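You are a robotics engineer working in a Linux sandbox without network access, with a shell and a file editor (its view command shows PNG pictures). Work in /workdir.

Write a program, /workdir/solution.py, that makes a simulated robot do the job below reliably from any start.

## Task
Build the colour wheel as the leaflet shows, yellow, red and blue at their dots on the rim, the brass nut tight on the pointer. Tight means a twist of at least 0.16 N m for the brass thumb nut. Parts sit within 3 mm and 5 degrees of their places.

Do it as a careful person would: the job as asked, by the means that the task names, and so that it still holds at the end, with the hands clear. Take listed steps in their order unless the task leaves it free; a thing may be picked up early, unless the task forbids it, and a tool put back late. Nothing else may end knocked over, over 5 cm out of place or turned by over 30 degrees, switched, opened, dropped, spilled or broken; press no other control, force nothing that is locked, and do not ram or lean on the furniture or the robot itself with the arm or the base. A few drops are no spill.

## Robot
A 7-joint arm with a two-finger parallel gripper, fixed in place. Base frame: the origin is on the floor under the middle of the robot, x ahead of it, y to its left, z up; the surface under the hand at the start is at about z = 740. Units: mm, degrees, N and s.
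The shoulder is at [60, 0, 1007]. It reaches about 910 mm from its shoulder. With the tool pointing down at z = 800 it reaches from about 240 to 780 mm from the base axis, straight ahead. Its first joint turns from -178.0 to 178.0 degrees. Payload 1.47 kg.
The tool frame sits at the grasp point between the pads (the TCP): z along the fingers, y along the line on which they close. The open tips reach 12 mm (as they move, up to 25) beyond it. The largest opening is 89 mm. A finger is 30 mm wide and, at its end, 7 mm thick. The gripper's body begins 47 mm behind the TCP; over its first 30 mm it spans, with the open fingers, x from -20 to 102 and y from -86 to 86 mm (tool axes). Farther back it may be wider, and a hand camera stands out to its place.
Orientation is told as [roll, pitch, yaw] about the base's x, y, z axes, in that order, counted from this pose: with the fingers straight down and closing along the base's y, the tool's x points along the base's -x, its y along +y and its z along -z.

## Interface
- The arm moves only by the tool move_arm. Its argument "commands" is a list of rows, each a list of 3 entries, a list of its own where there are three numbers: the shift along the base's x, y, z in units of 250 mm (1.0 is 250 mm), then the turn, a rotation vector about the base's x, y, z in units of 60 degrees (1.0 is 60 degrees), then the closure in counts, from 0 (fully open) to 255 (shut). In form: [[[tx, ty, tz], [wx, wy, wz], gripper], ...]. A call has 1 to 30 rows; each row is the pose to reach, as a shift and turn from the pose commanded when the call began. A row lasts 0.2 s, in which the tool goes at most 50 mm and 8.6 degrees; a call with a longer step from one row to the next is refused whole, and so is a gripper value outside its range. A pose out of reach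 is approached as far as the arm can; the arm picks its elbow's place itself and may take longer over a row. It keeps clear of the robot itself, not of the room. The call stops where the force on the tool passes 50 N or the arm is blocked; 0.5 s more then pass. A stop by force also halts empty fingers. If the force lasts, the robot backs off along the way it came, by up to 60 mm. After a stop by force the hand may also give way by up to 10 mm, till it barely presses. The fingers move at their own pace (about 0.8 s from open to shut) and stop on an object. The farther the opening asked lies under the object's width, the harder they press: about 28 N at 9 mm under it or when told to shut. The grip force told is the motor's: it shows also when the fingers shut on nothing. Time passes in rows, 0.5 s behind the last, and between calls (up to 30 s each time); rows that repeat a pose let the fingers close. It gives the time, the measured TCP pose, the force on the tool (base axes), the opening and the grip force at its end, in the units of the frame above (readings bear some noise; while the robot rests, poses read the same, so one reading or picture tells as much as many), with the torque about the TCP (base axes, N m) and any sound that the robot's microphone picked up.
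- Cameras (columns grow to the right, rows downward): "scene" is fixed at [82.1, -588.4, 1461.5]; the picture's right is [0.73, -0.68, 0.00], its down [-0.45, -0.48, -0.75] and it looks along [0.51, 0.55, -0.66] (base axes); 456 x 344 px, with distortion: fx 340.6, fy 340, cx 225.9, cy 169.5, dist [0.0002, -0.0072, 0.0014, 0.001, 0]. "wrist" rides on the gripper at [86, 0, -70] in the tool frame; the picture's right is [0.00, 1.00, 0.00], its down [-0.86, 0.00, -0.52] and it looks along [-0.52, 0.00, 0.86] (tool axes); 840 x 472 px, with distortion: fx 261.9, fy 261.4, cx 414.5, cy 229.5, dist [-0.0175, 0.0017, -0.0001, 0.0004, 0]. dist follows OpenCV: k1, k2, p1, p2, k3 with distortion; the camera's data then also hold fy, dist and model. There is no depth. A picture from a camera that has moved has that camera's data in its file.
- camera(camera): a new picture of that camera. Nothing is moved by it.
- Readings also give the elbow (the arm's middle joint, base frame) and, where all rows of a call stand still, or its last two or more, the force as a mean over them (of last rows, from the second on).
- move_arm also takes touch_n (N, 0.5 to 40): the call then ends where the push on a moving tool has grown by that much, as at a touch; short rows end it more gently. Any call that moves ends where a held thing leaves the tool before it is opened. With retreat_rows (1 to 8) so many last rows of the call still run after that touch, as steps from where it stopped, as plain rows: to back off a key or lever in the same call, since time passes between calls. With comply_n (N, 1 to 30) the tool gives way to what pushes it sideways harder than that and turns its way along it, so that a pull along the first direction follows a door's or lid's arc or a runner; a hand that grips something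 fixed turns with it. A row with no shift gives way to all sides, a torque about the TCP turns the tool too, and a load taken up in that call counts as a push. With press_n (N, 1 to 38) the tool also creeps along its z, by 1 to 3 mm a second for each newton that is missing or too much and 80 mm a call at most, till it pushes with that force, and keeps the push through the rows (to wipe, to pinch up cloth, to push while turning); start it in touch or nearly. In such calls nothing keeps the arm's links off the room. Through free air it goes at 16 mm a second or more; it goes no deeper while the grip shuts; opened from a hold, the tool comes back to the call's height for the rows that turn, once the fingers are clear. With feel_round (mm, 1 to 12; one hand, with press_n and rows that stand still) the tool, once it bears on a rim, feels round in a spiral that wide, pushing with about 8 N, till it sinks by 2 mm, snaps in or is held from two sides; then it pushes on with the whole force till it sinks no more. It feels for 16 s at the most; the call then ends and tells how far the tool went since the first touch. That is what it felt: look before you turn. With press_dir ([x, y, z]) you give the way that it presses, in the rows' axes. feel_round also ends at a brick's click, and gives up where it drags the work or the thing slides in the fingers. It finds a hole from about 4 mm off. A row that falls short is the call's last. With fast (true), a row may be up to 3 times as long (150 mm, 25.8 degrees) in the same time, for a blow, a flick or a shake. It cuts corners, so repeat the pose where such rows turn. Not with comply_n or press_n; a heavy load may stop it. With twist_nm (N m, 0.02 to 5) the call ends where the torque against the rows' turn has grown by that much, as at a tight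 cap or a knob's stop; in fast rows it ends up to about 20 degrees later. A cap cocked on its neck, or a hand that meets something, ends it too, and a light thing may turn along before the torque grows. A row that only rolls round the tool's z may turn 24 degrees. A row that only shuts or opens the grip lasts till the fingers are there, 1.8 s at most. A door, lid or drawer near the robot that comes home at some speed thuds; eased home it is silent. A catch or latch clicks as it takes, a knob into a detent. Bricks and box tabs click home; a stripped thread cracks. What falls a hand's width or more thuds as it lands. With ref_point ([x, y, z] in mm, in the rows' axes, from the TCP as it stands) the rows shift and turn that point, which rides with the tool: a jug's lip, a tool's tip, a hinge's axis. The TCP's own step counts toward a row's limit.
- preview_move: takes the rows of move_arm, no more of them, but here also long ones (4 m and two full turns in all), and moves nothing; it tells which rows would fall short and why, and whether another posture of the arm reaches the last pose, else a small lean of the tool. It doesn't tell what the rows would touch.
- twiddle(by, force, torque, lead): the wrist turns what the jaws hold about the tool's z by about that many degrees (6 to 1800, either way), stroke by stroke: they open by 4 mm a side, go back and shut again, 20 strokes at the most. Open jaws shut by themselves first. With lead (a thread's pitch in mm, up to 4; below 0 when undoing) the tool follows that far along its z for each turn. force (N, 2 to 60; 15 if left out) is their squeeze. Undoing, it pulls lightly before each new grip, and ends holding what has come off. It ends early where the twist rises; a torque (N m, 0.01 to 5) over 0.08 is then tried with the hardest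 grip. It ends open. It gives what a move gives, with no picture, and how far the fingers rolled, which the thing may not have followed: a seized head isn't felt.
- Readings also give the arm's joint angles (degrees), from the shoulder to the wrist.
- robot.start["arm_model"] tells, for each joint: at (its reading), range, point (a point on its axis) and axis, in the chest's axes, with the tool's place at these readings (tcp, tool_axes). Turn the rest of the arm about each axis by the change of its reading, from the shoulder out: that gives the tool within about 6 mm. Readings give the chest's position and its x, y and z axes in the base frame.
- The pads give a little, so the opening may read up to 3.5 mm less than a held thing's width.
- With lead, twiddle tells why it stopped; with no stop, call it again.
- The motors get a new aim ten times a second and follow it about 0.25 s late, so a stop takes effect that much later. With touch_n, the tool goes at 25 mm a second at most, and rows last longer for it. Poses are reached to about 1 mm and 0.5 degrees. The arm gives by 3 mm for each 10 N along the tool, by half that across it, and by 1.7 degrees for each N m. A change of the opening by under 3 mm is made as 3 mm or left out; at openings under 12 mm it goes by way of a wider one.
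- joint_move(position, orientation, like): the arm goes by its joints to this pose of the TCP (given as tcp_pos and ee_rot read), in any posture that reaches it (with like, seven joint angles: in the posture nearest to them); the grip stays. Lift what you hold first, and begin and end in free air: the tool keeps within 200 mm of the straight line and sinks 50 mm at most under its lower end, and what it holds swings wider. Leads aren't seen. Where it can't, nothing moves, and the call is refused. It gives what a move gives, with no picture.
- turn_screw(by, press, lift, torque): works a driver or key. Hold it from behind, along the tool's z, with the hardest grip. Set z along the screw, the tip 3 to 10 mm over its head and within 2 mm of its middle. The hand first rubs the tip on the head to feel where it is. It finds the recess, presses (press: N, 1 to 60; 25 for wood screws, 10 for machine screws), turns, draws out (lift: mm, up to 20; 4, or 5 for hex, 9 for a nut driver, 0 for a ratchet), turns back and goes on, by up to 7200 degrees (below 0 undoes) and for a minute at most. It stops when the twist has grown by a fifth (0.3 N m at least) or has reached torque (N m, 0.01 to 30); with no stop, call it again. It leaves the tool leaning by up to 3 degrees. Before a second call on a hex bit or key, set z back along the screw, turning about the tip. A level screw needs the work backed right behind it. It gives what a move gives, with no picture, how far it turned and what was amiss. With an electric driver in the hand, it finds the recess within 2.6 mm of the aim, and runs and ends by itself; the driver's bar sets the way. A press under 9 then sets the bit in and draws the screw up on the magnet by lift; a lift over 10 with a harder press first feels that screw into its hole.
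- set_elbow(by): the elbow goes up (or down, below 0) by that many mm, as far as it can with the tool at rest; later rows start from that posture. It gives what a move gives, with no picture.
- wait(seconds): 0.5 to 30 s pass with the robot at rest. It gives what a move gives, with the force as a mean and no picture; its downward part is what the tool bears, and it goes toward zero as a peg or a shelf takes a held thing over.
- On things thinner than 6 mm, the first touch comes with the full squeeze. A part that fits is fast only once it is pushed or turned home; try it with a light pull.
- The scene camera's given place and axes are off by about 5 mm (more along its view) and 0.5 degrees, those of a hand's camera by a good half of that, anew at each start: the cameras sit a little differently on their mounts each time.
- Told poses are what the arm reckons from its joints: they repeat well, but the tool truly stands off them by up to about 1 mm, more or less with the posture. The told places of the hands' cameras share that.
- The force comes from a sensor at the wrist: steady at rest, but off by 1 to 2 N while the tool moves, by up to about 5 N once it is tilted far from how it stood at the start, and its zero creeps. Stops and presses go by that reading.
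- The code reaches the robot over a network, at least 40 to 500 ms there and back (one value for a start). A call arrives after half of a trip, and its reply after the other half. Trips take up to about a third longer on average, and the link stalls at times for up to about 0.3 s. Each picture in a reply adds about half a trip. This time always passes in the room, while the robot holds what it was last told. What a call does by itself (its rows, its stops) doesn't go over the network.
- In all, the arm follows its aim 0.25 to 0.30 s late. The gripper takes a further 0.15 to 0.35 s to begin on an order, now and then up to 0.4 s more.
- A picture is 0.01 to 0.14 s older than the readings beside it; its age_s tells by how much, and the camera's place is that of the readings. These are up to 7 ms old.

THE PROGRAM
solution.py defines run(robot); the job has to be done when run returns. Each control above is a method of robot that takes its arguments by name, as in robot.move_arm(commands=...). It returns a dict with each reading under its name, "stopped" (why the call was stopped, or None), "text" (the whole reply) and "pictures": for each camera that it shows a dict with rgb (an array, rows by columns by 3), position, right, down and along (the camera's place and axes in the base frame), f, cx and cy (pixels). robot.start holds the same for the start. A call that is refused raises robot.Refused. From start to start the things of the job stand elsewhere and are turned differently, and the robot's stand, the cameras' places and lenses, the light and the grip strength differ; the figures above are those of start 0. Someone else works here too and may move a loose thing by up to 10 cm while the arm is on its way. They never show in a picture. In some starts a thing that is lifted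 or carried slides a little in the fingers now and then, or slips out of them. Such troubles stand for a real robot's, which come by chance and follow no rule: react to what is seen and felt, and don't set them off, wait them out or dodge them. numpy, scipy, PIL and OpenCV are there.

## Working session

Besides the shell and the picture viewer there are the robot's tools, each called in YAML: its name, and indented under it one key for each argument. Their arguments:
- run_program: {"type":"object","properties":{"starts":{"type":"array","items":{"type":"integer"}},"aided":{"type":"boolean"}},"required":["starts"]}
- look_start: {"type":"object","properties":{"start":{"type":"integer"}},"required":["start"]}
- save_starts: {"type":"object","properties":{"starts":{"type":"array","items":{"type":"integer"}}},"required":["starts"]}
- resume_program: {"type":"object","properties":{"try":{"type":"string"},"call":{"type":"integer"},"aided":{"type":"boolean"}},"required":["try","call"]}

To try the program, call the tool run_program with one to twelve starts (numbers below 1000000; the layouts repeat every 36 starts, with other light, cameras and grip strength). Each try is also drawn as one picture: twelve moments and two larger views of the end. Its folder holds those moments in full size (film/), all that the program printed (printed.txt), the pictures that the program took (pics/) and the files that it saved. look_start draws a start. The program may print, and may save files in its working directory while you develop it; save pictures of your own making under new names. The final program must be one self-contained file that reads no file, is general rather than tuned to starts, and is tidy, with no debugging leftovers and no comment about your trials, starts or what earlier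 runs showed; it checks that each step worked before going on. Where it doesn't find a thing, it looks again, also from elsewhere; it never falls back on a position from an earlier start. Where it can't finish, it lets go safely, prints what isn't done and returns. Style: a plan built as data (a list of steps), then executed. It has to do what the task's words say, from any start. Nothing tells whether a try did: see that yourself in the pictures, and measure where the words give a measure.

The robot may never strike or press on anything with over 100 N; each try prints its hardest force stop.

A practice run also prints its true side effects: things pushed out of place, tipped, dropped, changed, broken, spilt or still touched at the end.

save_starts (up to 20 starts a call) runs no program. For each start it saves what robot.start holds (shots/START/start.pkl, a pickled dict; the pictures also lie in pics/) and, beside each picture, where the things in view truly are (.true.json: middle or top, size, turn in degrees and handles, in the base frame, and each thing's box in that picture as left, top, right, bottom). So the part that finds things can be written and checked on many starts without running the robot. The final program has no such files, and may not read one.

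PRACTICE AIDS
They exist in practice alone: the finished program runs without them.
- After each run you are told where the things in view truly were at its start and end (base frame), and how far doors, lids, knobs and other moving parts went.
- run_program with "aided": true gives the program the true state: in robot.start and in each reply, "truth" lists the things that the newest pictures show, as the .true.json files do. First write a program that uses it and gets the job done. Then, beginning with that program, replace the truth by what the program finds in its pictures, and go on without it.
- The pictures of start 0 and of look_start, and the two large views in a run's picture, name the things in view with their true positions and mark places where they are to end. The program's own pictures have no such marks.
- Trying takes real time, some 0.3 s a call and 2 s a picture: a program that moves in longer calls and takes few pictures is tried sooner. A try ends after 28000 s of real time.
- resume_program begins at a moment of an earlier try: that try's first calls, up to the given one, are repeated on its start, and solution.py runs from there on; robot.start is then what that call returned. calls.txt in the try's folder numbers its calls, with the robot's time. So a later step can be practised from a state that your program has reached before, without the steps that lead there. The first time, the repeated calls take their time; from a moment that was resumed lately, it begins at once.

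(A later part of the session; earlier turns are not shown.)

```bash
cd /workdir && ls && wc -l src/* && cat mk.sh && cat src/a_geometry.py src/b_pictures.py
```

```text
__pycache__
c1.py
c2.py
c3.py
c4.py
dev_tail.py
dev_trace.py
f1.py
f2.py
fitlib.py
geo.py
he5.npy
lib.py
mk.sh
mont.py
pics
runs
shots
solution.py
src
start0
t1.py
t2.py
t3.py
t4.py
t5.py
t6.py
t7.py
t8.py
t9.py
tr.py
v
x_run.py
x_survey.py
xlib.py
  185 src/a_geometry.py
  276 src/b_pictures.py
  268 src/c_shapes.py
   83 src/d_arm.py
  239 src/e_bench.py
  218 src/f_job.py
 1269 total
#!/bin/bash
# usage: mk.sh [extra files...]
cd /workdir; cat src/[a-y]_*.py "$@" > solution.py; python -m py_compile solution.py && wc -l solution.py
"""Builds the colour wheel of the leaflet: twelve segments, the sleeve, the pointer and the nut.

Everything is measured with the wrist camera. Each part has an edge model that is fitted to the
pictures, on the table before it is taken and in the hand, together with the disc, before it is
set in. Units are mm, degrees and N; poses are 4 x 4 matrices in the base frame.
"""
from collections import namedtuple
from functools import cached_property

import cv2
import numpy as np
from scipy.spatial.transform import Rotation


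class Setback(Exception):
    """An attempt has failed in a way that another look and another go can mend."""


# ---------------------------------------------------------------- geometry

X, Y, Z = np.eye(3)


def frame(rotation=np.eye(3), position=(0, 0, 0)):
    pose = np.eye(4)
    pose[:3, :3], pose[:3, 3] = rotation, position
    return pose


def shift(x=0.0, y=0.0, z=0.0):
    return frame(position=(x, y, z))


def turn(vector):
    """The turn by a rotation vector."""
    return frame(cv2.Rodrigues(np.radians(np.asarray(vector, float)))[0])


def inverse(pose):
    return frame(pose[:3, :3].T, -pose[:3, :3].T @ pose[:3, 3])


def apply(pose, points):
    return np.asarray(points, float) @ pose[:3, :3].T + pose[:3, 3]


def nudged(pose, step, axes=np.eye(3)):
    """The pose shifted by step[:3] and turned on the spot by step[3:], both in the given axes."""
    step = np.asarray(step, float)
    return frame(turn(axes @ step[3:6])[:3, :3] @ pose[:3, :3], pose[:3, 3] + axes @ step[:3])


def difference(goal, pose):
    """The step that nudges pose to goal."""
    rotation = Rotation.from_matrix(goal[:3, :3] @ pose[:3, :3].T)
    return np.r_[goal[:3, 3] - pose[:3, 3], rotation.as_rotvec(degrees=True)]


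def length(vector):
    return np.linalg.norm(vector, axis=-1)


def unit(vector):
    return vector / (length(vector)[..., None] + 1e-12)


def wrapped(angle):
    return (angle + 180) % 360 - 180


def heading(vector):
    return np.degrees(np.arctan2(vector[1], vector[0]))


def angle_between(first, second):
    return np.degrees(np.arccos(np.clip(first @ second, -1, 1)))


def swing(source, target):
    """The rotation vector of the shortest turn from one unit vector to another."""
    return unit(np.cross(source, target)) * angle_between(source, target)


def arc(radius, angles, z=0.0):
    angles = np.radians(angles)
    return np.c_[radius * np.cos(angles), radius * np.sin(angles), np.full(len(angles), float(z))]


def ring(radius, z=0.0, count=36):
    return arc(radius, np.arange(count) * 360 / count, z)


def corners(box):
    return np.stack(np.meshgrid(*box), -1).reshape(-1, 3).astype(float)


def ramp(values, zero, one):
    return np.clip((values - zero) / (one - zero), 0, 1)


def disk(radius):
    return cv2.getStructuringElement(cv2.MORPH_ELLIPSE, (2 * int(radius) + 1,) * 2)


# ---------------------------------------------------------------- the hand and the arm's reach

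TIP = 25.0                  # the half-shut fingers end this far beyond the TCP
DOWN = frame(np.diag([-1.0, 1.0, -1.0]))
CAMERA = frame(np.array([[0, -0.8559, -0.5171], [1, 0, 0], [0, -0.5171, 0.8559]]), (86.3, 0, -69.5))
BODY_BOXES = [((-38, 38), (-60, 60), (-150, -47)),
              ((38, 108), (-30, 30), (-110, -52)),
              ((-55, 55), (-55, 55), (-300, -150))]

TABLE_HEIGHT = 740.0
SHOULDER = np.array([60.0, 0.0, 1007.0])
UPPER_ARM, FOREARM, WRIST_OFFSET, HAND_LENGTH = 297.7, 351.2, 76.0, 247.0


def finger_boxes(opening):
    """Both fingers and their links as (x, y, z) ranges in the tool frame."""
    half = opening / 2
    sections = [(15, half, half + 7, 5, TIP), (15, half, half + 12, -17, 5),
                (17, half - 1, half + 19, -28, -17), (17, half - 1, half + 46, -50, -28)]
    return [((-depth, depth), sorted((side * inner, side * outer)), (back, front))
            for depth, inner, outer, back, front in sections for side in (-1, 1)]


def distance_to(boxes, points):
    """The least distance between some boxes and some points."""
    boxes, points = np.array(boxes, float), points[:, None]
    gaps = np.maximum(boxes[..., 0] - points, points - boxes[..., 1]).clip(0)
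    return length(gaps).min(initial=np.inf)


def posture(tool):
    """The joint angles, roughly, that reach a pose with the elbow up; None if it is out of reach."""
    across, along = tool[:3, 0], tool[:3, 2]
    flange = tool[:3, 3] - HAND_LENGTH * along - SHOULDER
    forearm = unit(flange * [1, 1, 0])
    for _ in range(4):
        bend = unit(forearm - along * (forearm @ along))
        wrist = flange - WRIST_OFFSET * bend
        outward, span = unit(wrist * [1, 1, 0]), np.clip(length(wrist), 100, 645)
        at_shoulder, at_elbow = (np.degrees(np.arccos((a * a + b * b - c * c) / (2 * a * b)))
                                 for a, b, c in ((UPPER_ARM, span, FOREARM),
                                                 (UPPER_ARM, FOREARM, span)))
        shoulder = angle_between(unit(wrist), Z) - at_shoulder - 10.2
        elbow = 202.9 - at_elbow
        forearm = apply(turn(np.cross(Z, outward) * (shoulder + elbow)), Z)
    pitch = angle_between(forearm, along)
    roll = np.degrees(np.arctan2(along @ np.cross(bend, across), bend @ across))
    twist = angle_between(unit(np.cross(forearm, along)), np.cross(Z, outward))
    if 142 < length(wrist) < 638 and pitch > 12 and twist < 100 and abs(roll) < 153:
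        return [float(angle) for angle in (heading(wrist), shoulder, 0, elbow, 0, pitch, roll)]
    return None


def to_polar(tool):
    """A tool pose as azimuth, radius, height, two leans and a spin (0: the camera is outermost)."""
    offset = tool[:3, 3] - SHOULDER
    local = turn(-Z * heading(offset)) @ tool
    lean = swing(-Z, local[:3, 2])
    spin = heading((turn(-lean) @ local)[:3, 0])
    return np.r_[heading(offset), length(offset[:2]), tool[2, 3], lean[:2], spin]


def from_polar(azimuth, radius, z, sideways, inwards, spin):
    return (shift(*SHOULDER[:2]) @ turn(Z * azimuth) @ shift(radius, 0, z)
            @ turn((sideways, inwards, 0)) @ turn(Z * (spin + 180)) @ DOWN)


def rows_needed(start, goal):
    step = difference(goal, start)
    return max(length(step[:3]) / 45, length(step[3:]) / 8)


def eased(rows):
    """Shares of a way that takes so many full rows, for a gentle start and end."""
    return (1 - np.cos(np.linspace(0, np.pi, int(1.6 * rows) + 3)[1:])) / 2


def line(start, goal):
    """The poses of a straight move."""
    step = difference(goal, start)
    return [nudged(start, share * step) for share in eased(rows_needed(start, goal))]


# ---------------------------------------------------------------- pictures

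Paint = namedtuple("Paint", "hue saturation value tolerance")   # value: as a share of white

WOOD = Paint(29, 0.52, 0.75, 6)
BRASS = Paint(42, 0.62, 0.80, 7)
PAINTS = {
    "large yellow": Paint(47, 0.79, 1.05, 7), "pale yellow": Paint(50, 0.34, 1.08, 10),
    "large orange": Paint(24, 0.73, 1.14, 7), "pale orange": Paint(29, 0.42, 1.05, 8),
    "large red": Paint(1, 0.71, 0.88, 9), "pale red": Paint(5, 0.36, 1.05, 11),
    "large purple": Paint(269, 0.53, 0.70, 16), "pale purple": Paint(273, 0.25, 0.94, 20),
    "large blue": Paint(223, 0.68, 0.86, 14), "pale blue": Paint(215, 0.33, 1.01, 16),
    "large green": Paint(130, 0.55, 0.66, 20), "pale green": Paint(112, 0.24, 0.94, 28),
}


def rgb_of(paint):
    return cv2.cvtColor(np.float32([[paint[:3]]]), cv2.COLOR_HSV2RGB)[0, 0]


def chroma_of(paint):
    """The paint's colour less its grey part."""
    return rgb_of(paint) - rgb_of(paint).mean()


def white_of(picture):
    """The colour that white has in this light, from the nearly grey pixels."""
    pixels = picture["rgb"][:300:3, ::3].reshape(-1, 3).astype(np.float32)
    top = pixels.max(1)
    grey = pixels[(pixels.min(1) > 0.7 * top) & (top > 60) & (top < 250)]
    cast = np.median(grey / grey.mean(1, keepdims=True), 0)
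    return cast * np.percentile(pixels.mean(1), 80)


def told_pose(picture):
    u, _, vt = np.linalg.svd(np.c_[picture["right"], picture["down"], picture["along"]])
    return frame(u @ vt, picture["position"])


class Chart:
    """A square grid on a level plane: rows run along x and columns along y."""

    def __init__(self, centre, half_size, pitch):
        self.pitch, self.z = pitch, centre[2]
        self.xs, self.ys = (centre[k] + np.arange(-half_size[k], half_size[k] + 1e-6, pitch)
                            for k in range(2))
        x, y = np.meshgrid(self.xs, self.ys, indexing="ij")
        self.points = np.stack([x, y, np.full_like(x, self.z)], -1)


class View:
    """A picture of the wrist camera with the poses that camera and tool had."""

    def __init__(self, picture, camera, tool, opening, white):
        self.camera, self.tool, self.opening = camera, tool, opening
        self.focal = np.array([picture["f"], picture.get("fy", picture["f"])])
        self.centre = np.array([picture["cx"], picture["cy"]])
        self.lens = np.array(picture.get("dist", np.zeros(5)), float)
        self.rgb = cv2.GaussianBlur(picture["rgb"] / white, (0, 0), 0.7).astype(np.float32)
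        self.size = self.rgb.shape[:2]
        self.maps = {}

    @property
    def eye(self):
        return self.camera[:3, 3]

    def project(self, points):
        local = (points - self.eye) @ self.camera[:3, :3]
        depth = np.maximum(local[..., 2], 1.0)
        x, y = (np.clip(local[..., k] / depth, -2.5, 2.5) for k in range(2))
        k1, k2, p1, p2, k3 = self.lens
        r2 = x * x + y * y
        gain = 1 + r2 * (k1 + r2 * (k2 + r2 * k3))
        u = x * gain + 2 * p1 * x * y + p2 * (r2 + 2 * x * x)
        v = y * gain + 2 * p2 * x * y + p1 * (r2 + 2 * y * y)
        return np.stack([u, v], -1) * self.focal + self.centre

    def ground(self, pixel, z):
        """The point at height z that a pixel shows."""
        flat = (np.array([[pixel]], float) - self.centre) / self.focal
        ray = self.camera[:3, :3] @ np.r_[cv2.undistortPoints(flat, np.eye(3), self.lens)[0, 0], 1]
        return self.eye + ray * (z - self.eye[2]) / min(ray[2], -1e-3)

    @staticmethod
    def sample(image, pixels, outside=0.0, order=cv2.INTER_LINEAR):
        grid = np.float32(pixels).reshape(len(pixels), -1, 2)
        values = cv2.remap(image, grid, None, order, borderValue=(outside,) * 4)
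        return values.reshape(pixels.shape[:-1] + image.shape[2:])

    def hull(self, points):
        """The indices of the points that make up their convex outline in the picture."""
        return cv2.convexHull(np.float32(self.project(points)), returnPoints=False).ravel()

    def stencil(self, polygons, margin=0):
        """1 inside the given polygons of the room, else 0."""
        mask = np.zeros(self.size, np.uint8)
        for polygon in polygons:
            cv2.fillPoly(mask, [np.int32(self.project(polygon) * 16)], 1, shift=4)
        return np.float32(cv2.dilate(mask, disk(margin)) if margin else mask)

    @cached_property
    def hand(self):
        """1 where the hand hides the room."""
        solids = [apply(self.tool, corners(box)) for box in finger_boxes(self.opening)]
        solids.append(apply(self.tool, corners(((-20, 20), (-90, 90), (-70, -43)))))
        return self.stencil([solid[self.hull(solid)] for solid in solids], 2)

    @cached_property
    def grey(self):
        return self.rgb.mean(2)

    @cached_property
    def hsv(self):
        return cv2.split(cv2.cvtColor(self.rgb, cv2.COLOR_RGB2HSV))

    def tint(self, direction):
        """How much of a colour direction each pixel has."""
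        key = tuple(direction)
        if key not in self.maps:
            self.maps[key] = self.rgb @ np.float32(unit(direction))
        return self.maps[key]

    def likeness(self, paint):
        """0 to 1 for each pixel: whether it shows this paint, lit or shaded."""
        if paint not in self.maps:
            hue, saturation, value = self.hsv
            share = saturation / paint.saturation
            match = (ramp(abs(wrapped(hue - paint.hue)), 1.5 * paint.tolerance, paint.tolerance)
                     * ramp(share, 0.45, 0.7) * ramp(share, 2.1, 1.7)
                     * ramp(share * value / paint.value, 0.15, 0.3))
            self.maps[paint] = np.float32(match)
        return self.maps[paint]

    @cached_property
    def blackness(self):
        """0 to 1 for each pixel: whether it shows something colourless and darker than the mat."""
        _, saturation, value = self.hsv
        return np.float32(ramp(value, 0.50, 0.25) * ramp(saturation, 0.35, 0.2))


# ---------------------------------------------------------------- fitting edge models

# Model points, their outward normals in the picture, and an image that falls off across them.
Edges = namedtuple("Edges", "points normals image")
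Fit = namedtuple("Fit", "pose quality")

FROM_AFAR = ((10, False), (7, False), (4, False), (2.5, True), (1.5, True))
FROM_NEARBY = FROM_AFAR[2:]


def curve_edges(view, pose, points, outward, image):
    """Edges along a level curve of a model."""
    here = view.project(apply(pose, points))
    ahead = unit(view.project(apply(pose, points + 0.2 * np.cross(outward, Z))) - here)
    normals = ahead[:, ::-1] * [-1, 1]
    side = np.sum((view.project(apply(pose, points + 0.2 * outward)) - here) * normals, 1)
    return Edges(points, normals * np.sign(side)[:, None], image)


def outline_edges(view, pose, solid, image, spacing=2.5):
    """Edges along the silhouette of a convex solid."""
    loop = solid[view.hull(apply(pose, solid))]
    loop = np.r_[loop, loop[:1]]
    pixels = view.project(apply(pose, loop))
    steps = np.diff(pixels, axis=0)
    run = np.r_[0, np.cumsum(length(steps))]
    marks = np.arange(spacing / 2, run[-1], spacing)
    side = np.searchsorted(run, marks) - 1
    share = (marks - run[side]) / (run[side + 1] - run[side])
    normals = unit(steps[side])[:, ::-1] * [-1, 1]
    normals *= np.sign(np.sum((pixels[side] - pixels.mean(0)) * normals, 1))[:, None]
    return Edges(loop[side] + share[:, None] * (loop[side + 1] - loop[side]), normals, image)


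def chosen(edges, keep):
    return Edges(edges.points[keep], edges.normals[keep], edges.image)


def unhidden(view, pose, edges, mask):
    """The edges that lie in the picture and off the mask."""
    if not len(edges.points):
        return edges
    return chosen(edges, view.sample(mask, view.project(apply(pose, edges.points)), 1.0) < 0.01)


def match_edges(view, pose, edges, reach):
    """For each edge point the steepest fall of its image within reach pixels along the normal."""
    pixels = view.project(apply(pose, edges.points))
    offsets = np.arange(-reach - 1, reach + 1.01, 0.5)
    lines = pixels[:, None] + offsets[:, None] * edges.normals[:, None]
    along = edges.normals[:, None, ::-1] * [-1, 1]
    profile = sum(view.sample(edges.image, lines + k * along, order=cv2.INTER_CUBIC)
                  for k in (-1, 0, 1)) / 3
    fall, offsets = profile[:, :-2] - profile[:, 2:], offsets[1:-1]
    peaks = (fall[:, 1:-1] >= fall[:, :-2]) & (fall[:, 1:-1] > fall[:, 2:])
    merit = peaks * fall[:, 1:-1] * (1 - 0.3 * (offsets[1:-1] / reach) ** 2)
    best, rows = merit.argmax(1) + 1, np.arange(len(pixels))
    before, peak, after = (fall[rows, best + k] for k in (-1, 0, 1))
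    offset = offsets[best] + 0.25 * (after - before) / np.maximum(2 * peak - before - after, 1e-6)
    found = merit.max(1) > max(0.25 * np.percentile(peak, 75), 0.008)
    targets = pixels + offset[:, None] * edges.normals
    return edges.points[found], edges.normals[found], targets[found]


def fit_model(shape, views, place, spread, stages, blind=None):
    """Finds the x for which place(x, view) lays the shape's edges on those of the views.

    spread tells how far each entry of x is expected from zero. Returns x and the share of the
    visible edge points that were met.
    """
    spread = np.asarray(spread, float)
    x, quality = np.zeros(len(spread)), 0.0
    for reach, fine in stages:
        matches, visible = [], 0
        for view in views:
            pose = place(x, view)
            mask = view.hand if blind is None else np.maximum(view.hand, blind)
            sets = [unhidden(view, pose, edges, mask) for edges in shape.edges(view, pose, fine)]
            visible += sum(len(edges.points) for edges in sets)
            found = [match_edges(view, pose, edges, reach) for edges in sets if len(edges.points)]
            if found:
                matches.append((view, *map(np.concatenate, zip(*found))))
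        if sum(len(match[1]) for match in matches) < 12:
            return x, 0.0

        def misses(guess):
            return np.concatenate([
                np.sum((view.project(apply(place(guess, view), points)) - targets) * normals, 1)
                for view, points, normals, targets in matches])

        miss = misses(x)
        slopes = np.array([(misses(x + step) - miss) / 0.01 for step in 0.01 * np.eye(len(x))]).T
        for _ in range(4):
            weighted = slopes.T / (1 + (3 * miss / reach) ** 2)
            x = x - np.linalg.solve(weighted @ slopes + np.diag(spread ** -2),
                                    weighted @ miss + x / spread ** 2)
            miss = misses(x)
        quality = np.sum(np.exp(-0.5 * (miss / 0.75) ** 2)) / visible
    return x, quality


def fit_pose(shape, views, guess, spread, stages=FROM_AFAR, axes=np.eye(3), blind=None):
    """The pose near guess that suits the views best."""
    x, quality = fit_model(shape, views, lambda x, _: nudged(guess, x, axes), spread, stages, blind)
    return Fit(nudged(guess, x, axes), quality)


def match_template(image, chart, outline, turns, count=4):
    """The places (score, pose) where a flat outline covers a bright patch of a chart's image."""
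    radius = int(length(outline[:, :2]).max() / chart.pitch) + 5
    slack = radius // 2
    kernels = []
    for angle in turns:
        inside = np.zeros((2 * radius + 1,) * 2, np.uint8)
        polygon = apply(turn(Z * angle), outline)[:, 1::-1] / chart.pitch + radius
        cv2.fillPoly(inside, [np.int32(polygon * 16)], 1, shift=4)
        border = cv2.dilate(inside, disk(4)) - cv2.dilate(inside, disk(1))
        kernels.append(np.float32(inside / inside.sum() - border / border.sum()))
    density = (cv2.filter2D(image, -1, kernels[0]) if len(kernels) == 1
               else cv2.GaussianBlur(image, (0, 0), radius / 2.5))
    padded = np.pad(image, radius + slack)
    places = []
    for _ in range(count):
        row, column = np.unravel_index(density.argmax(), density.shape)
        if density[row, column] < 0.03:
            break
        cv2.circle(density, (int(column), int(row)), radius, 0, -1)
        size = 2 * (radius + slack) + 1
        window = padded[row:row + size, column:column + size]
        scores = np.array([cv2.matchTemplate(window, kernel, cv2.TM_CCORR) for kernel in kernels])
        k, i, j = np.unravel_index(scores.argmax(), scores.shape)
        position = chart.points[row, column] + chart.pitch * np.array([i - slack, j - slack, 0])
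        places.append((scores.max(), shift(*position) @ turn(Z * turns[k])))
    return places
```

```bash
cd /workdir && cat src/c_shapes.py src/d_arm.py
```

```text
# ---------------------------------------------------------------- the things on the bench

def prism(outline, bottom, top, layers=2):
    return np.concatenate([outline + Z * z for z in np.linspace(bottom, top, layers)])


def between(start, end, count):
    return np.linspace(start, end, count + 2)[1:-1]


def polygon(vertices, spacing):
    """Points on the sides of a counter-clockwise polygon, and the outward normals there."""
    vertices = np.array([(x, y, 0.0) for x, y in vertices])
    sides = list(zip(vertices, np.roll(vertices, -1, 0)))
    points = [between(start, end, int(length(end - start) / spacing)) for start, end in sides]
    normals = [unit(np.cross(end - start, Z)) for start, end in sides]
    return np.concatenate(points), np.repeat(normals, [len(side) for side in points], 0)


class Board:
    """The dark work board under the disc. The origin lies in the middle of its top."""

    HALF_SIZE, THICKNESS = (160, 440), 9.0
    UNDER_DISC = shift(22, 0, -23)

    def __init__(self):
        x, y = self.HALF_SIZE
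        self.outline, self.outward = polygon([(x, -y), (x, y), (-x, y), (-x, -y)], 8)
        # The hand keeps off the leaflet that leans behind the board and off the wall at its left.
        leaflet = [(x + 28 + 0.3 * z, across, z)
                   for across in range(-345, 346, 15) for z in range(0, 330, 15)]
        wall = [(along, y + 210, z) for along in range(-400, 300, 25) for z in range(0, 500, 25)]
        self.surroundings = np.array(leaflet + wall, float)

    def edges(self, view, pose, fine):
        return [curve_edges(view, pose, self.outline, self.outward, view.tint(-np.ones(3)))]


class Disc:
    """The origin lies in the middle, level with the ribs; x points to the yellow dot."""

    RADIUS, POCKET_DEPTH, POST_HEIGHT = 135.0, 7.0, 52.0
    DOTS = {"large yellow": 0, "large blue": 120, "large red": -120}

    def __init__(self):
        points, outward = [], []
        for sector in range(0, 360, 60):
            for radius, sense, count in ((self.RADIUS, 1, 14), (120.7, -1, 12), (74.9, 1, 8),
                                         (70.8, -1, 8), (27, 1, 4)):
                angles = sector + between(-26, 26, count)
                points.append(arc(radius, angles))
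                outward.append(arc(sense, angles))
            for side in (-1, 1):
                rib = turn(Z * (sector + 30))
                radii = np.r_[between(28, 69, 6), between(76, 119, 6)]
                points.append(apply(rib, np.outer(radii, X) + 2.0 * side * Y))
                outward.append(apply(rib, np.tile(side * Y, (len(radii), 1))))
        self.points, self.outward = np.concatenate(points), np.concatenate(outward)
        self.cloud = np.r_[self.points, prism(ring(self.RADIUS, 0, 120), -20, 0, 3),
                           prism(ring(4, 0, 6), 0, self.POST_HEIGHT, 14)]

    def edges(self, view, pose, fine):
        return [curve_edges(view, pose, self.points, self.outward, view.grey)]

    def dot_strength(self, view, pose):
        """0 to 3: how clearly the three dots show at their places."""
        return sum(view.sample(view.likeness(PAINTS[name]),
                               view.project(apply(pose, arc(128, [angle]) + ring(2.5, 0, 6)))).mean()
                   for name, angle in self.DOTS.items())

    def sighting(self, view, chart):
        """Where on a chart a view shows the bright rim, turned by its dots; else None."""
        image = view.sample(view.grey, view.project(chart.points))
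        reach = int(150 / chart.pitch)
        radii = length(np.mgrid[-reach:reach + 1, -reach:reach + 1].T * chart.pitch)
        rim, beyond = abs(radii - 128) < 6, abs(radii - 143) < 6
        contrast = cv2.filter2D(image, -1, np.float32(rim / rim.sum() - beyond / beyond.sum()))
        centre = chart.points[np.unravel_index(contrast.argmax(), contrast.shape)]
        poses = [shift(*centre) @ turn(Z * angle) for angle in np.arange(0, 360, 1.5)]
        pose = max(poses, key=lambda pose: self.dot_strength(view, pose))
        return pose if self.dot_strength(view, pose) > 1.0 else None


class Part:
    """A loose part, whose z axis points up when it is seated. Each kind has:

    solids       convex point sets that make it up
    outline      its shape from above, and the turns at which to look for that
    rests        the ways in which it may lie
    symmetries   the turns that leave it as it is
    width        what the fingers measure when they hold it
    holds        for each lean of the tool against its axis, the (x, z) where the fingertips end
    spins        the turns of the tool about its axis with which it can be held
    seat         its place in the frame of the disc
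    entry        how far above the seat it first meets the ribs or the post
    """

    pose, seated = None, False
    turns, spins, poor_spins = [0], [0], []
    rests = symmetries = [np.eye(4)]
    can_lie, play = False, 0.05

    @cached_property
    def cloud(self):
        return np.concatenate(self.solids)

    @cached_property
    def radius(self):
        return length(self.cloud[:, :2]).max()

    @cached_property
    def grasps(self):
        """Its grasps as (lean, spin, pose of the tool in its frame)."""
        return [(lean, spin, turn(Z * spin) @ shift(x=sense * x, z=z) @ turn(-Y * sense * lean)
                 @ DOWN @ shift(z=-TIP))
                for lean, (x, z) in self.holds.items() for spin in self.spins
                for sense in ((1, -1) if lean else (1,))]

    def likeness(self, view):
        return view.likeness(self.paint)

    def image(self, view, fine):
        return view.tint(chroma_of(self.paint)) if fine else self.likeness(view)

    def sightings(self, view, chart):
        """Places (score, pose) on a chart where a view shows a patch of its colour and size."""
        image = view.sample(self.likeness(view) * (1 - view.hand), view.project(chart.points))
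        return match_template(image, chart, self.outline, self.turns)

    def silhouette(self, view, pose, solids=None):
        placed = [apply(pose, solid) for solid in solids or self.solids]
        return [solid[view.hull(solid)] for solid in placed]

    def hole_edges(self, view, pose, radius, z):
        """The rim of a dark hole in the end face at z, if that face is turned to the camera."""
        seen = np.sign(z) * unit(apply(inverse(pose), view.eye) - Z * z)[2] > 0.35
        edges = curve_edges(view, pose, ring(radius, z, 24), ring(-1, 0, 24), view.grey)
        return chosen(edges, np.full(24, seen))

    def plate_edges(self, view, pose, fine, top, foot):
        """The silhouette of a plate: its lower rim where its wall faces the camera."""
        facing = np.sum((apply(inverse(pose), view.eye) - self.outline) * self.outward, 1) > 0
        upper, lower = self.outline + Z * top, self.outline + Z * foot
        edges = curve_edges(view, pose, np.where(facing[:, None], lower, upper), self.outward,
                            self.image(view, fine))
        wall = view.project(apply(pose, upper)) - view.project(apply(pose, lower))
        wall = abs(np.sum(wall * edges.normals, 1))
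        blurred = facing & (wall > 0.8) & (wall < 3.5)
        return chosen(edges, ~(blurred & fine))


class Segment(Part):
    """The origin lies at the foot of the knob; x points away from the middle of the wheel."""

    RADII = {"large": (76.0, 98.0, 120.0), "pale": (28.0, 49.0, 70.0)}      # inner, knob, outer
    HEADINGS = {"yellow": 0, "orange": -60, "red": -120, "purple": 180, "blue": 120, "green": 60}
    # With these spins the fingers hide much of the plate from the camera.
    POOR_SPINS = {"large": (15, 105, 135, 150), "pale": (0, 30, 105, 120, 135, 150, 165)}
    THICKNESS, INSET = 9.8, 2.8

    width, entry, play = 12.8, Disc.POCKET_DEPTH, 0.3
    holds = {0: (0, 1.8), 10: (2, 4.4), 19: (5, 6.7), 28: (7, 8.8)}
    turns, spins = range(0, 360, 10), range(-165, 181, 15)
    rests = [np.eye(4)] + [turn(axis) for axis in ring(16, 0, 5)]

    def __init__(self, name):
        size, colour = name.split()
        inner, knob, outer = self.RADII[size]
        self.name, self.paint, self.poor_spins = name, PAINTS[name], self.POOR_SPINS[size]
        self.seat = (turn(Z * self.HEADINGS[colour])
                     @ shift(x=knob, z=self.THICKNESS - Disc.POCKET_DEPTH))

        def rim(radius, shares):
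            return arc(radius, shares * (30 - np.degrees(np.arcsin(self.INSET / radius))))

        far, near = (between(-1, 1, int(radius / 2.5)) for radius in (outer, inner))
        left, right = (between(*(rim(radius, np.array([side]))[0] for radius in (outer, inner)), 16)
                       for side in (1, -1))
        self.outline = np.r_[rim(outer, far), left, rim(inner, -near), right[::-1]] - knob * X
        self.outward = np.r_[unit(rim(outer, far)), arc(1, [120] * 16),
                             -unit(rim(inner, -near)), arc(1, [-120] * 16)]
        self.tops = [np.concatenate([rim(radius, np.linspace(start, start + 0.5, 4))
                                     for radius in np.linspace(inner, outer, 5)]) - knob * X
                     for start in (-1, -0.5, 0, 0.5)]
        self.knob = np.r_[prism(ring(6.4, 0, 28), 0, 13, 3), ring(4, 17.4, 28)]
        self.solids = [prism(top, -self.THICKNESS, 0) for top in self.tops] + [self.knob]

    def silhouette(self, view, pose, solids=None):
        exposed = self.tops + [self.knob] if self.seated else None
        return super().silhouette(view, pose, solids or exposed)

    def edges(self, view, pose, fine):
        rim = self.plate_edges(view, pose, fine, -0.8, -1.3 if self.seated else -8.7)
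        sets = [unhidden(view, pose, rim, view.stencil(self.silhouette(view, pose, [self.knob]), 2))]
        if fine:
            contrast = 0.75 * rgb_of(WOOD) - rgb_of(self.paint)
            knob = outline_edges(view, pose, self.knob, view.tint(contrast))
            plate = cv2.erode(view.stencil(self.silhouette(view, pose, self.tops)), disk(3))
            sets.append(unhidden(view, pose, knob, 1 - plate))
        return sets


class Sleeve(Part):
    """The origin lies in its middle."""

    name, paint, can_lie = "sleeve", WOOD, True
    solids, outline = [prism(ring(11, 0, 48), -14.5, 14.5, 4)], ring(13)
    rests = [np.eye(4)] + [turn(Z * angle) @ turn(Y * 90) for angle in range(0, 180, 30)]
    symmetries = [turn(Z * angle) @ turn(X * flip) for flip in (0, 180) for angle in range(0, 360, 30)]
    holds = {0: (0, -3.5), 10: (0, -3), 19: (0, -2), 30: (-3.5, -4.5), 60: (1.7, 3), 90: (5, 0)}
    width, seat, entry = 21.9, shift(z=14.5), Disc.POST_HEIGHT

    def edges(self, view, pose, fine):
        sets = [outline_edges(view, pose, self.solids[0], self.image(view, fine))]
        if fine and not self.seated:
            sets += [self.hole_edges(view, pose, 4.3, z) for z in (-14.5, 14.5)]
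        return sets


class Pointer(Part):
    """The origin lies in the middle of its hole; x runs along it."""

    name = "pointer"
    outline, outward = polygon([(100, 0), (20, 12), (-20, 12), (-100, 0), (-20, -12), (20, -12)], 3)
    solids = [prism(outline, -4, 4)]
    turns, symmetries = range(0, 180, 4), [np.eye(4), turn(Z * 180)]
    rests = [np.eye(4), turn(Y * 8), turn(-Y * 8)]
    holds = {0: (0, -2.5), 19: (0, 2.5)}
    width, seat, entry = 24.0, shift(z=29 + 4) @ turn(Z * 90), Disc.POST_HEIGHT - 29

    def likeness(self, view):
        return view.blackness

    def image(self, view, fine):
        return view.tint(-np.ones(3))

    def edges(self, view, pose, fine):
        sets = [self.plate_edges(view, pose, fine, 3.5, -3.6)]
        if fine and not self.seated:
            sets.append(self.hole_edges(view, pose, 4.2, 4))
        return sets


class Nut(Part):
    """The origin lies in the middle of its eight-lobed head; the shank points down."""

    LOBES = np.arange(22.5, 360, 45)

    name, paint, can_lie = "nut", BRASS, True
    solids = [np.r_[prism(arc(12.6, LOBES), -6.3, 5.7, 3), arc(11.7, LOBES, 6.5), ring(7, 7.7, 16)],
              prism(ring(7, 0, 32), -13, -6.3)]
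    outline = ring(13)
    rests = ([turn(Z * angle) @ turn(Y * pitch) for pitch in (0, 180) for angle in (0, 22)]
             + [turn(Z * angle) @ turn(Y * 90) for angle in range(0, 360, 30)])
    symmetries = [turn(Z * angle) for angle in range(0, 360, 45)]
    holds = {0: (0, -3.5), 10: (0, -3), 19: (0, -2), 30: (-2.5, -3.5), 60: (2.5, 2), 90: (5, 0),
             120: (3, -6.5)}
    width, seat, entry = 25.0, shift(z=29 + 8 + 13), Disc.POST_HEIGHT - 29 - 8

    def edges(self, view, pose, fine):
        sets = [unhidden(view, pose, outline_edges(view, pose, solid, self.image(view, fine)),
                         view.stencil(self.silhouette(view, pose, [other])))
                for solid, other in (self.solids, self.solids[::-1])]
        if fine:
            sets.append(self.hole_edges(view, pose, 4.0, -13))
        return sets


# ---------------------------------------------------------------- the robot

OPENINGS = (0, 8, 13.9, 22.8, 32.8, 46.8, 68, 88.7)
CLOSURES = (255, 230, 215, 190, 160, 120, 60, 0)


class Arm:
    """The robot's controls, with poses in the frame in which its camera's place is told."""

    def __init__(self, robot):
        self.robot, self.closure = robot, 0
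        self.mount, self.white = np.eye(4), None
        camera = told_pose(robot.start["pictures"]["wrist"])
        self.offset = (camera @ inverse(CAMERA))[:3, 3] - robot.start["tcp_pos"]
        self.read(robot.start)

    def read(self, reply):
        rotation = Rotation.from_euler("xyz", reply["ee_rot"], degrees=True).as_matrix()
        self.pose = frame(rotation, reply["tcp_pos"] + self.offset) @ DOWN
        self.opening, self.joints = reply["width"], np.array(reply["joint angles"])
        return reply

    def follow(self, poses, **limits):
        """Passes through the poses, one to a row. Returns why it stopped short, or None."""
        start = self.pose
        for first in range(0, len(poses), 21):
            chunk = poses[first:first + 21]
            steps = [difference(pose, start) for pose in chunk]
            rows = [[(step[:3] / 250).tolist(), (step[3:] / 60).tolist(), self.closure]
                    for step in steps]
            reply = self.read(self.robot.move_arm(commands=rows, **limits))
            start = chunk[-1]
            if reply["stopped"] or rows_needed(self.pose, start) > 0.25:
                return reply["stopped"] or "the pose is out of reach"
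        return None

    def move(self, poses):
        """Passes through the poses and comes to rest."""
        stop = self.follow(poses + poses[-1:])
        if stop:
            raise Setback(f"a move ended early: {stop}")

    def settle(self, goal):
        """Goes straight to the goal and takes out what the arm is left off by."""
        self.move(line(self.pose, goal))
        for _ in range(2):
            if length(difference(goal, self.pose)[:2]) > 0.2:
                self.move([goal])

    def feel(self, goal, pace, force=4.0):
        """Goes straight to the goal, so many mm to a row. Returns whether it met something."""
        step = difference(goal, self.pose)
        count = int(max(length(step[:3]) / pace, length(step[3:]))) + 1
        poses = [nudged(self.pose, step * k / count) for k in range(1, count + 1)]
        return self.follow(poses, touch_n=force) is not None

    def grip(self, opening):
        self.closure = round(np.interp(opening, OPENINGS, CLOSURES))
        self.read(self.robot.move_arm(commands=[[[0, 0, 0], [0, 0, 0], self.closure]] * 2))

    def swing_to(self, goal):
        """Goes by the joints, which also brings the elbow back up."""
        angles = Rotation.from_matrix((goal @ DOWN)[:3, :3]).as_euler("xyz", degrees=True)
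        self.read(self.robot.joint_move(position=(goal[:3, 3] - self.offset).tolist(),
                                        orientation=angles.tolist(), like=posture(goal)))

    def raise_elbow(self):
        """Brings the elbow back up if it has wandered to a side."""
        joints = posture(self.pose)
        if joints and (abs(self.joints[2]) > 40 or abs(self.joints[6] - joints[6]) > 15):
            pose = self.pose
            self.swing_to(pose)
            self.move(line(self.pose, pose))

    def look(self):
        picture = self.robot.camera(camera="wrist")["pictures"]["wrist"]
        if self.white is None:
            self.white = white_of(picture)
        camera = told_pose(picture)
        self.pose = camera @ inverse(CAMERA)
        return View(picture, camera @ self.mount, self.pose, self.opening, self.white)
```

```bash
cd /workdir && cat src/e_bench.py
```

```text
# ---------------------------------------------------------------- what is where

class Bench:
    """The poses of the board, the disc and the parts, kept up to date from pictures."""

    def __init__(self):
        self.board, self.disc = Board(), Disc()
        self.board_pose = self.disc_pose = None
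        parts = [Segment(name) for name in PAINTS] + [Sleeve(), Pointer(), Nut()]
        self.parts = {part.name: part for part in parts}
        self.cradles = np.empty((0, 3))

    def seat_of(self, part):
        return self.disc_pose @ part.seat

    def cover(self, view, extra=()):
        """A mask of the seated parts and of some more (part, pose)."""
        things = [(part, part.pose) for part in self.parts.values() if part.seated] + list(extra)
        return view.stencil([piece for part, pose in things
                             for piece in part.silhouette(view, pose)], 1)

    def move_disc(self, pose):
        for part in self.parts.values():
            if part.seated:
                part.pose = pose @ inverse(self.disc_pose) @ part.pose
        self.disc_pose = pose

    def track_disc(self, view, extra=()):
        """Fits the disc anew near its last place. Returns whether it is there."""
        for stages in (FROM_NEARBY, FROM_AFAR):
            fit = fit_pose(self.disc, [view], self.disc_pose, (5, 5, 0.3, 0.15, 0.15, 2), stages,
                           blind=self.cover(view, extra))
            if fit.quality > 0.6:
                self.move_disc(fit.pose)
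                return True
        return False

    def find_disc(self, view):
        """Looks for the disc all over a view. Returns whether it is there."""
        if self.disc_pose is not None and self.track_disc(view):
            return True
        guess = self.disc.sighting(view, Chart((600, 0, TABLE_HEIGHT + 32), (400, 650), 3))
        if guess is None:
            return False
        fit = fit_pose(self.disc, [view], guess, (5, 5, 3, 0.3, 0.3, 3))
        if fit.quality > 0.5:
            self.move_disc(fit.pose)
        return fit.quality > 0.5

    def calibrate(self, views):
        """Fits the disc, and the error of the camera's mount, which it returns."""
        def place(x, view):
            error = view.camera @ inverse(nudged(np.eye(4), x[6:])) @ inverse(view.camera)
            return error @ nudged(self.disc_pose, x[:6])

        spread = (10, 10, 10, 0.3, 0.3, 3) + (3, 3, 3, 0.4, 0.4, 0.4)
        x, quality = fit_model(self.disc, views, place, spread, FROM_AFAR + FROM_NEARBY)
        if quality < 0.75:
            raise Setback("the pictures of the disc do not agree")
        mount = nudged(np.eye(4), x[6:])
        for view in views:
            view.camera = view.camera @ mount
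        self.disc_pose = nudged(self.disc_pose, x[:6])
        level = shift(*self.disc_pose[:3, 3]) @ turn(Z * heading(self.disc_pose[:3, 0]))
        self.board_pose = fit_pose(self.board, views, level @ Board.UNDER_DISC,
                                   (10, 10, 0.01, 0.001, 0.001, 2)).pose
        return mount

    def best_fit(self, part, views, guesses):
        """The best of the fits from several guesses that leave the part on the bench."""
        fits = [fit_pose(part, views, guess, (8, 8, 8, 5, 5, 15)) for guess in guesses]
        heights = [apply(inverse(self.board_pose) @ fit.pose, part.cloud)[:, 2].min() for fit in fits]
        fits = [fit for fit, height in zip(fits, heights) if -18 < height < 80]
        return max(fits, key=lambda fit: fit.quality, default=Fit(None, 0.0))

    def search(self, part, views, chart):
        """Looks for a part all over a chart. Returns whether it is there."""
        places = sorted((place for view in views for place in part.sightings(view, chart)),
                        key=lambda place: -place[0])
        for score, place in places[:5]:
            fit = self.best_fit(part, views, [place @ rest for rest in part.rests])
            if score > 0.3 and fit.quality > 0.62:
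                part.pose = fit.pose
                return True
        return False

    def track(self, part, views):
        """Fits a part anew at or near its last place. Returns whether it is there."""
        level = shift(*part.pose[:3, 3]) @ turn(Z * heading(part.pose[:3, 0]))
        fit = self.best_fit(part, views, [part.pose] + [level @ rest for rest in part.rests])
        if fit.quality > 0.62:
            part.pose = fit.pose
            return True
        del views[:-1]
        return self.search(part, views, Chart(part.pose[:3, 3], (170, 170), 1.5))

    def measure_seated(self, part, view):
        """The fit of a part that is taken to be at its seat, in the frame of that seat."""
        above = [other for other in self.parts.values()
                 if other.seated and other.seat[2, 3] > part.seat[2, 3] + 1]
        blind = view.stencil([piece for other in above
                              for piece in other.silhouette(view, other.pose)], 2)
        seat, was_seated = self.seat_of(part), part.seated
        part.seated = True
        fit = fit_pose(part, [view], seat, (part.play, part.play, 3, 2, 2, 10), blind=blind)
        part.seated = was_seated
        return Fit(inverse(seat) @ fit.pose, fit.quality)

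    def obstacles(self, without=None):
        """Points on all that the hand must not meet, bar the level ground."""
        clouds = [apply(part.pose, part.cloud) for part in self.parts.values()
                  if part.pose is not None and part is not without]
        if without is not self.parts["pointer"]:
            clouds.append(self.cradles)
        return np.concatenate(clouds + [apply(self.disc_pose, self.disc.cloud),
                                        apply(self.board_pose, self.board.outline),
                                        apply(self.board_pose, self.board.surroundings)])

    def heights(self, points):
        """How far points are above the board or the table."""
        local = apply(inverse(self.board_pose), points)
        return local[:, 2] + Board.THICKNESS * np.any(abs(local[:, :2]) > Board.HALF_SIZE, 1)

    def free_spots(self, part):
        """Level places with room for a part, the nearest first."""
        spots = np.array([(x, y, -Board.THICKNESS * (x < -Board.HALF_SIZE[0]))
                          for x in (-290, -245, -70, -10, 50) for y in range(-360, 361, 45)])
        spots = apply(self.board_pose, spots)
        others = self.obstacles(part)[:, :2]
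        spots = [spot for spot in spots
                 if length(others - spot[:2]).min() > max(part.radius + 15, 50)
                 and 290 < length((spot - SHOULDER)[:2]) < 600]
        return sorted(spots, key=lambda spot: length(spot - part.pose[:3, 3]))


# ---------------------------------------------------------------- choosing grasps and ways

Transfer = namedtuple("Transfer", "pose grasp goal final")      # final: the goal is the seat

APPROACH_GAP, RELEASE_GAP = 19, 12      # how much wider than a part the fingers open
LOOK, HOVER, RETREAT = 110, 32, 70      # how far the tool stands back from a grasp


class Planner:
    """Chooses grasps and ways that are in reach and clear of the bench."""

    def __init__(self, bench):
        self.bench = bench
        self.failed = []        # poses of the tool that led to a setback

    def clearance(self, tool, boxes, obstacles):
        local = apply(inverse(tool), obstacles)
        return distance_to(boxes, local[length(local + 100 * Z) < 260])

    def strain(self, tool, opening, obstacles, back):
        """The cost of going to a pose from so far back along the tool; infinite if it can't be."""
        tilt = angle_between(tool[:3, 2], -Z)
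        if tilt > 66 or abs(tool[2, 1]) > 0.55:
            return np.inf
        poses = [tool, tool @ shift(z=-back)]
        joints = [posture(pose) for pose in poses]
        if None in joints:
            return np.inf
        boxes = finger_boxes(opening) + BODY_BOXES
        extremes = apply(tool, np.concatenate([corners(box) for box in boxes]))
        room = min(self.clearance(pose, boxes, obstacles) for pose in poses)
        if room < 1.5 or self.bench.heights(extremes).min() < 0:
            return np.inf
        roll, stretch = abs(joints[0][6]), 90 - min(joints[0][3], joints[1][3])
        return (0.02 * tilt + 0.4 * max(7 - room, 0) + 0.002 * roll + 0.03 * max(roll - 125, 0)
                + 0.05 * max(stretch - 25, 0)
                + 3 * sum(rows_needed(tool, pose) < 3.5 for pose in self.failed))

    def cheapest(self, part, tool, goals, most_lean, poses):
        """The best (pose, grasp, goal) that takes a part from one of its poses to one of the goals."""
        obstacles, spin_now = self.bench.obstacles(part), to_polar(tool)[5]
        options = [(0.08 * lean + (abs(spin) in part.poor_spins)
                    + 0.004 * abs(to_polar(pose @ grasp)[5] - spin_now), pose, grasp)
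                   for lean, spin, grasp in part.grasps if lean <= most_lean for pose in poses]
        best, least = None, np.inf
        for cost, pose, grasp in sorted(options, key=lambda option: option[0]):
            if cost < least:
                cost += self.strain(pose @ grasp, part.width + APPROACH_GAP, obstacles, LOOK)
            for goal in goals if cost < least else ():
                total = cost + 0.003 * abs(to_polar(pose @ grasp)[5] - to_polar(goal @ grasp)[5])
                if total < least:
                    total += self.strain(goal @ grasp, part.width + RELEASE_GAP, obstacles, RETREAT)
                if total < least:
                    best, least = (pose, grasp, goal), total
        return best

    def resting_places(self, part):
        """Batches of poses in which a part can be put down: upright first, then lying."""
        for rest in [np.eye(4)] + [turn(Y * 90)] * part.can_lie:
            lift = shift(z=-apply(rest, part.cloud)[:, 2].min())
            for spot in self.bench.free_spots(part)[:18:3]:
                yield [shift(*spot) @ lift @ turn(Z * angle) @ rest for angle in range(0, 360, 30)]

    def transfer(self, part, tool):
        """How to take a part to its seat, or else to a place from which that is easier."""
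        poses = [part.pose @ symmetry for symmetry in part.symmetries]
        seats = [self.bench.seat_of(part) @ symmetry for symmetry in part.symmetries]
        choice = self.cheapest(part, tool, seats, 10, poses)
        if choice:
            return Transfer(*choice, True)
        for goals in self.resting_places(part):
            choice = self.cheapest(part, tool, goals, 180, poses)
            if choice:
                return Transfer(*choice, False)
        raise Setback(f"there is no room to take hold of the {part.name}")

    def way(self, start, goal, opening, part=None, grip=None):
        """The poses of a move that keeps low but clear, with a part held at grip in the tool frame."""
        if length((goal - start)[:2, 3]) < 12 and rows_needed(start, shift(*(start - goal)[:3, 3]) @ goal) < 2.5:
            return line(start, goal)
        boxes = finger_boxes(opening) + BODY_BOXES
        extremes = np.concatenate([corners(box) for box in boxes])
        if part:
            load = apply(grip, part.cloud)
            extremes = np.r_[extremes, load]
            boxes.append(np.c_[load.min(0), load.max(0)])
        obstacles = self.bench.obstacles(part)
        first, last = to_polar(start), to_polar(goal)
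        for height, bow in ((52, 0), (88, 0), (52, 0.7), (88, 0.7), (125, 0), (125, 1)):
            def at(share):
                values = first + (last - first) * share
                values[1] -= bow * max(values[1] - 430, 0) * np.sin(np.pi * share)
                pose = from_polar(*values)
                lowest = apply(pose, extremes)[:, 2].min() - self.bench.board_pose[2, 3]
                return shift(z=max(height - lowest, 0)) @ pose

            probes = [at(share) for share in np.linspace(0, 1, 13)]
            rows = 12 * max(map(rows_needed, probes, probes[1:]))
            probes = [at(share) for share in np.linspace(0, 1, int(2 * rows) + 2)]
            if all(self.clearance(pose, boxes, obstacles) > 7 and posture(pose) for pose in probes):
                break
        return line(start, at(0)) + [at(share) for share in eased(rows)] + line(at(1), goal)
```

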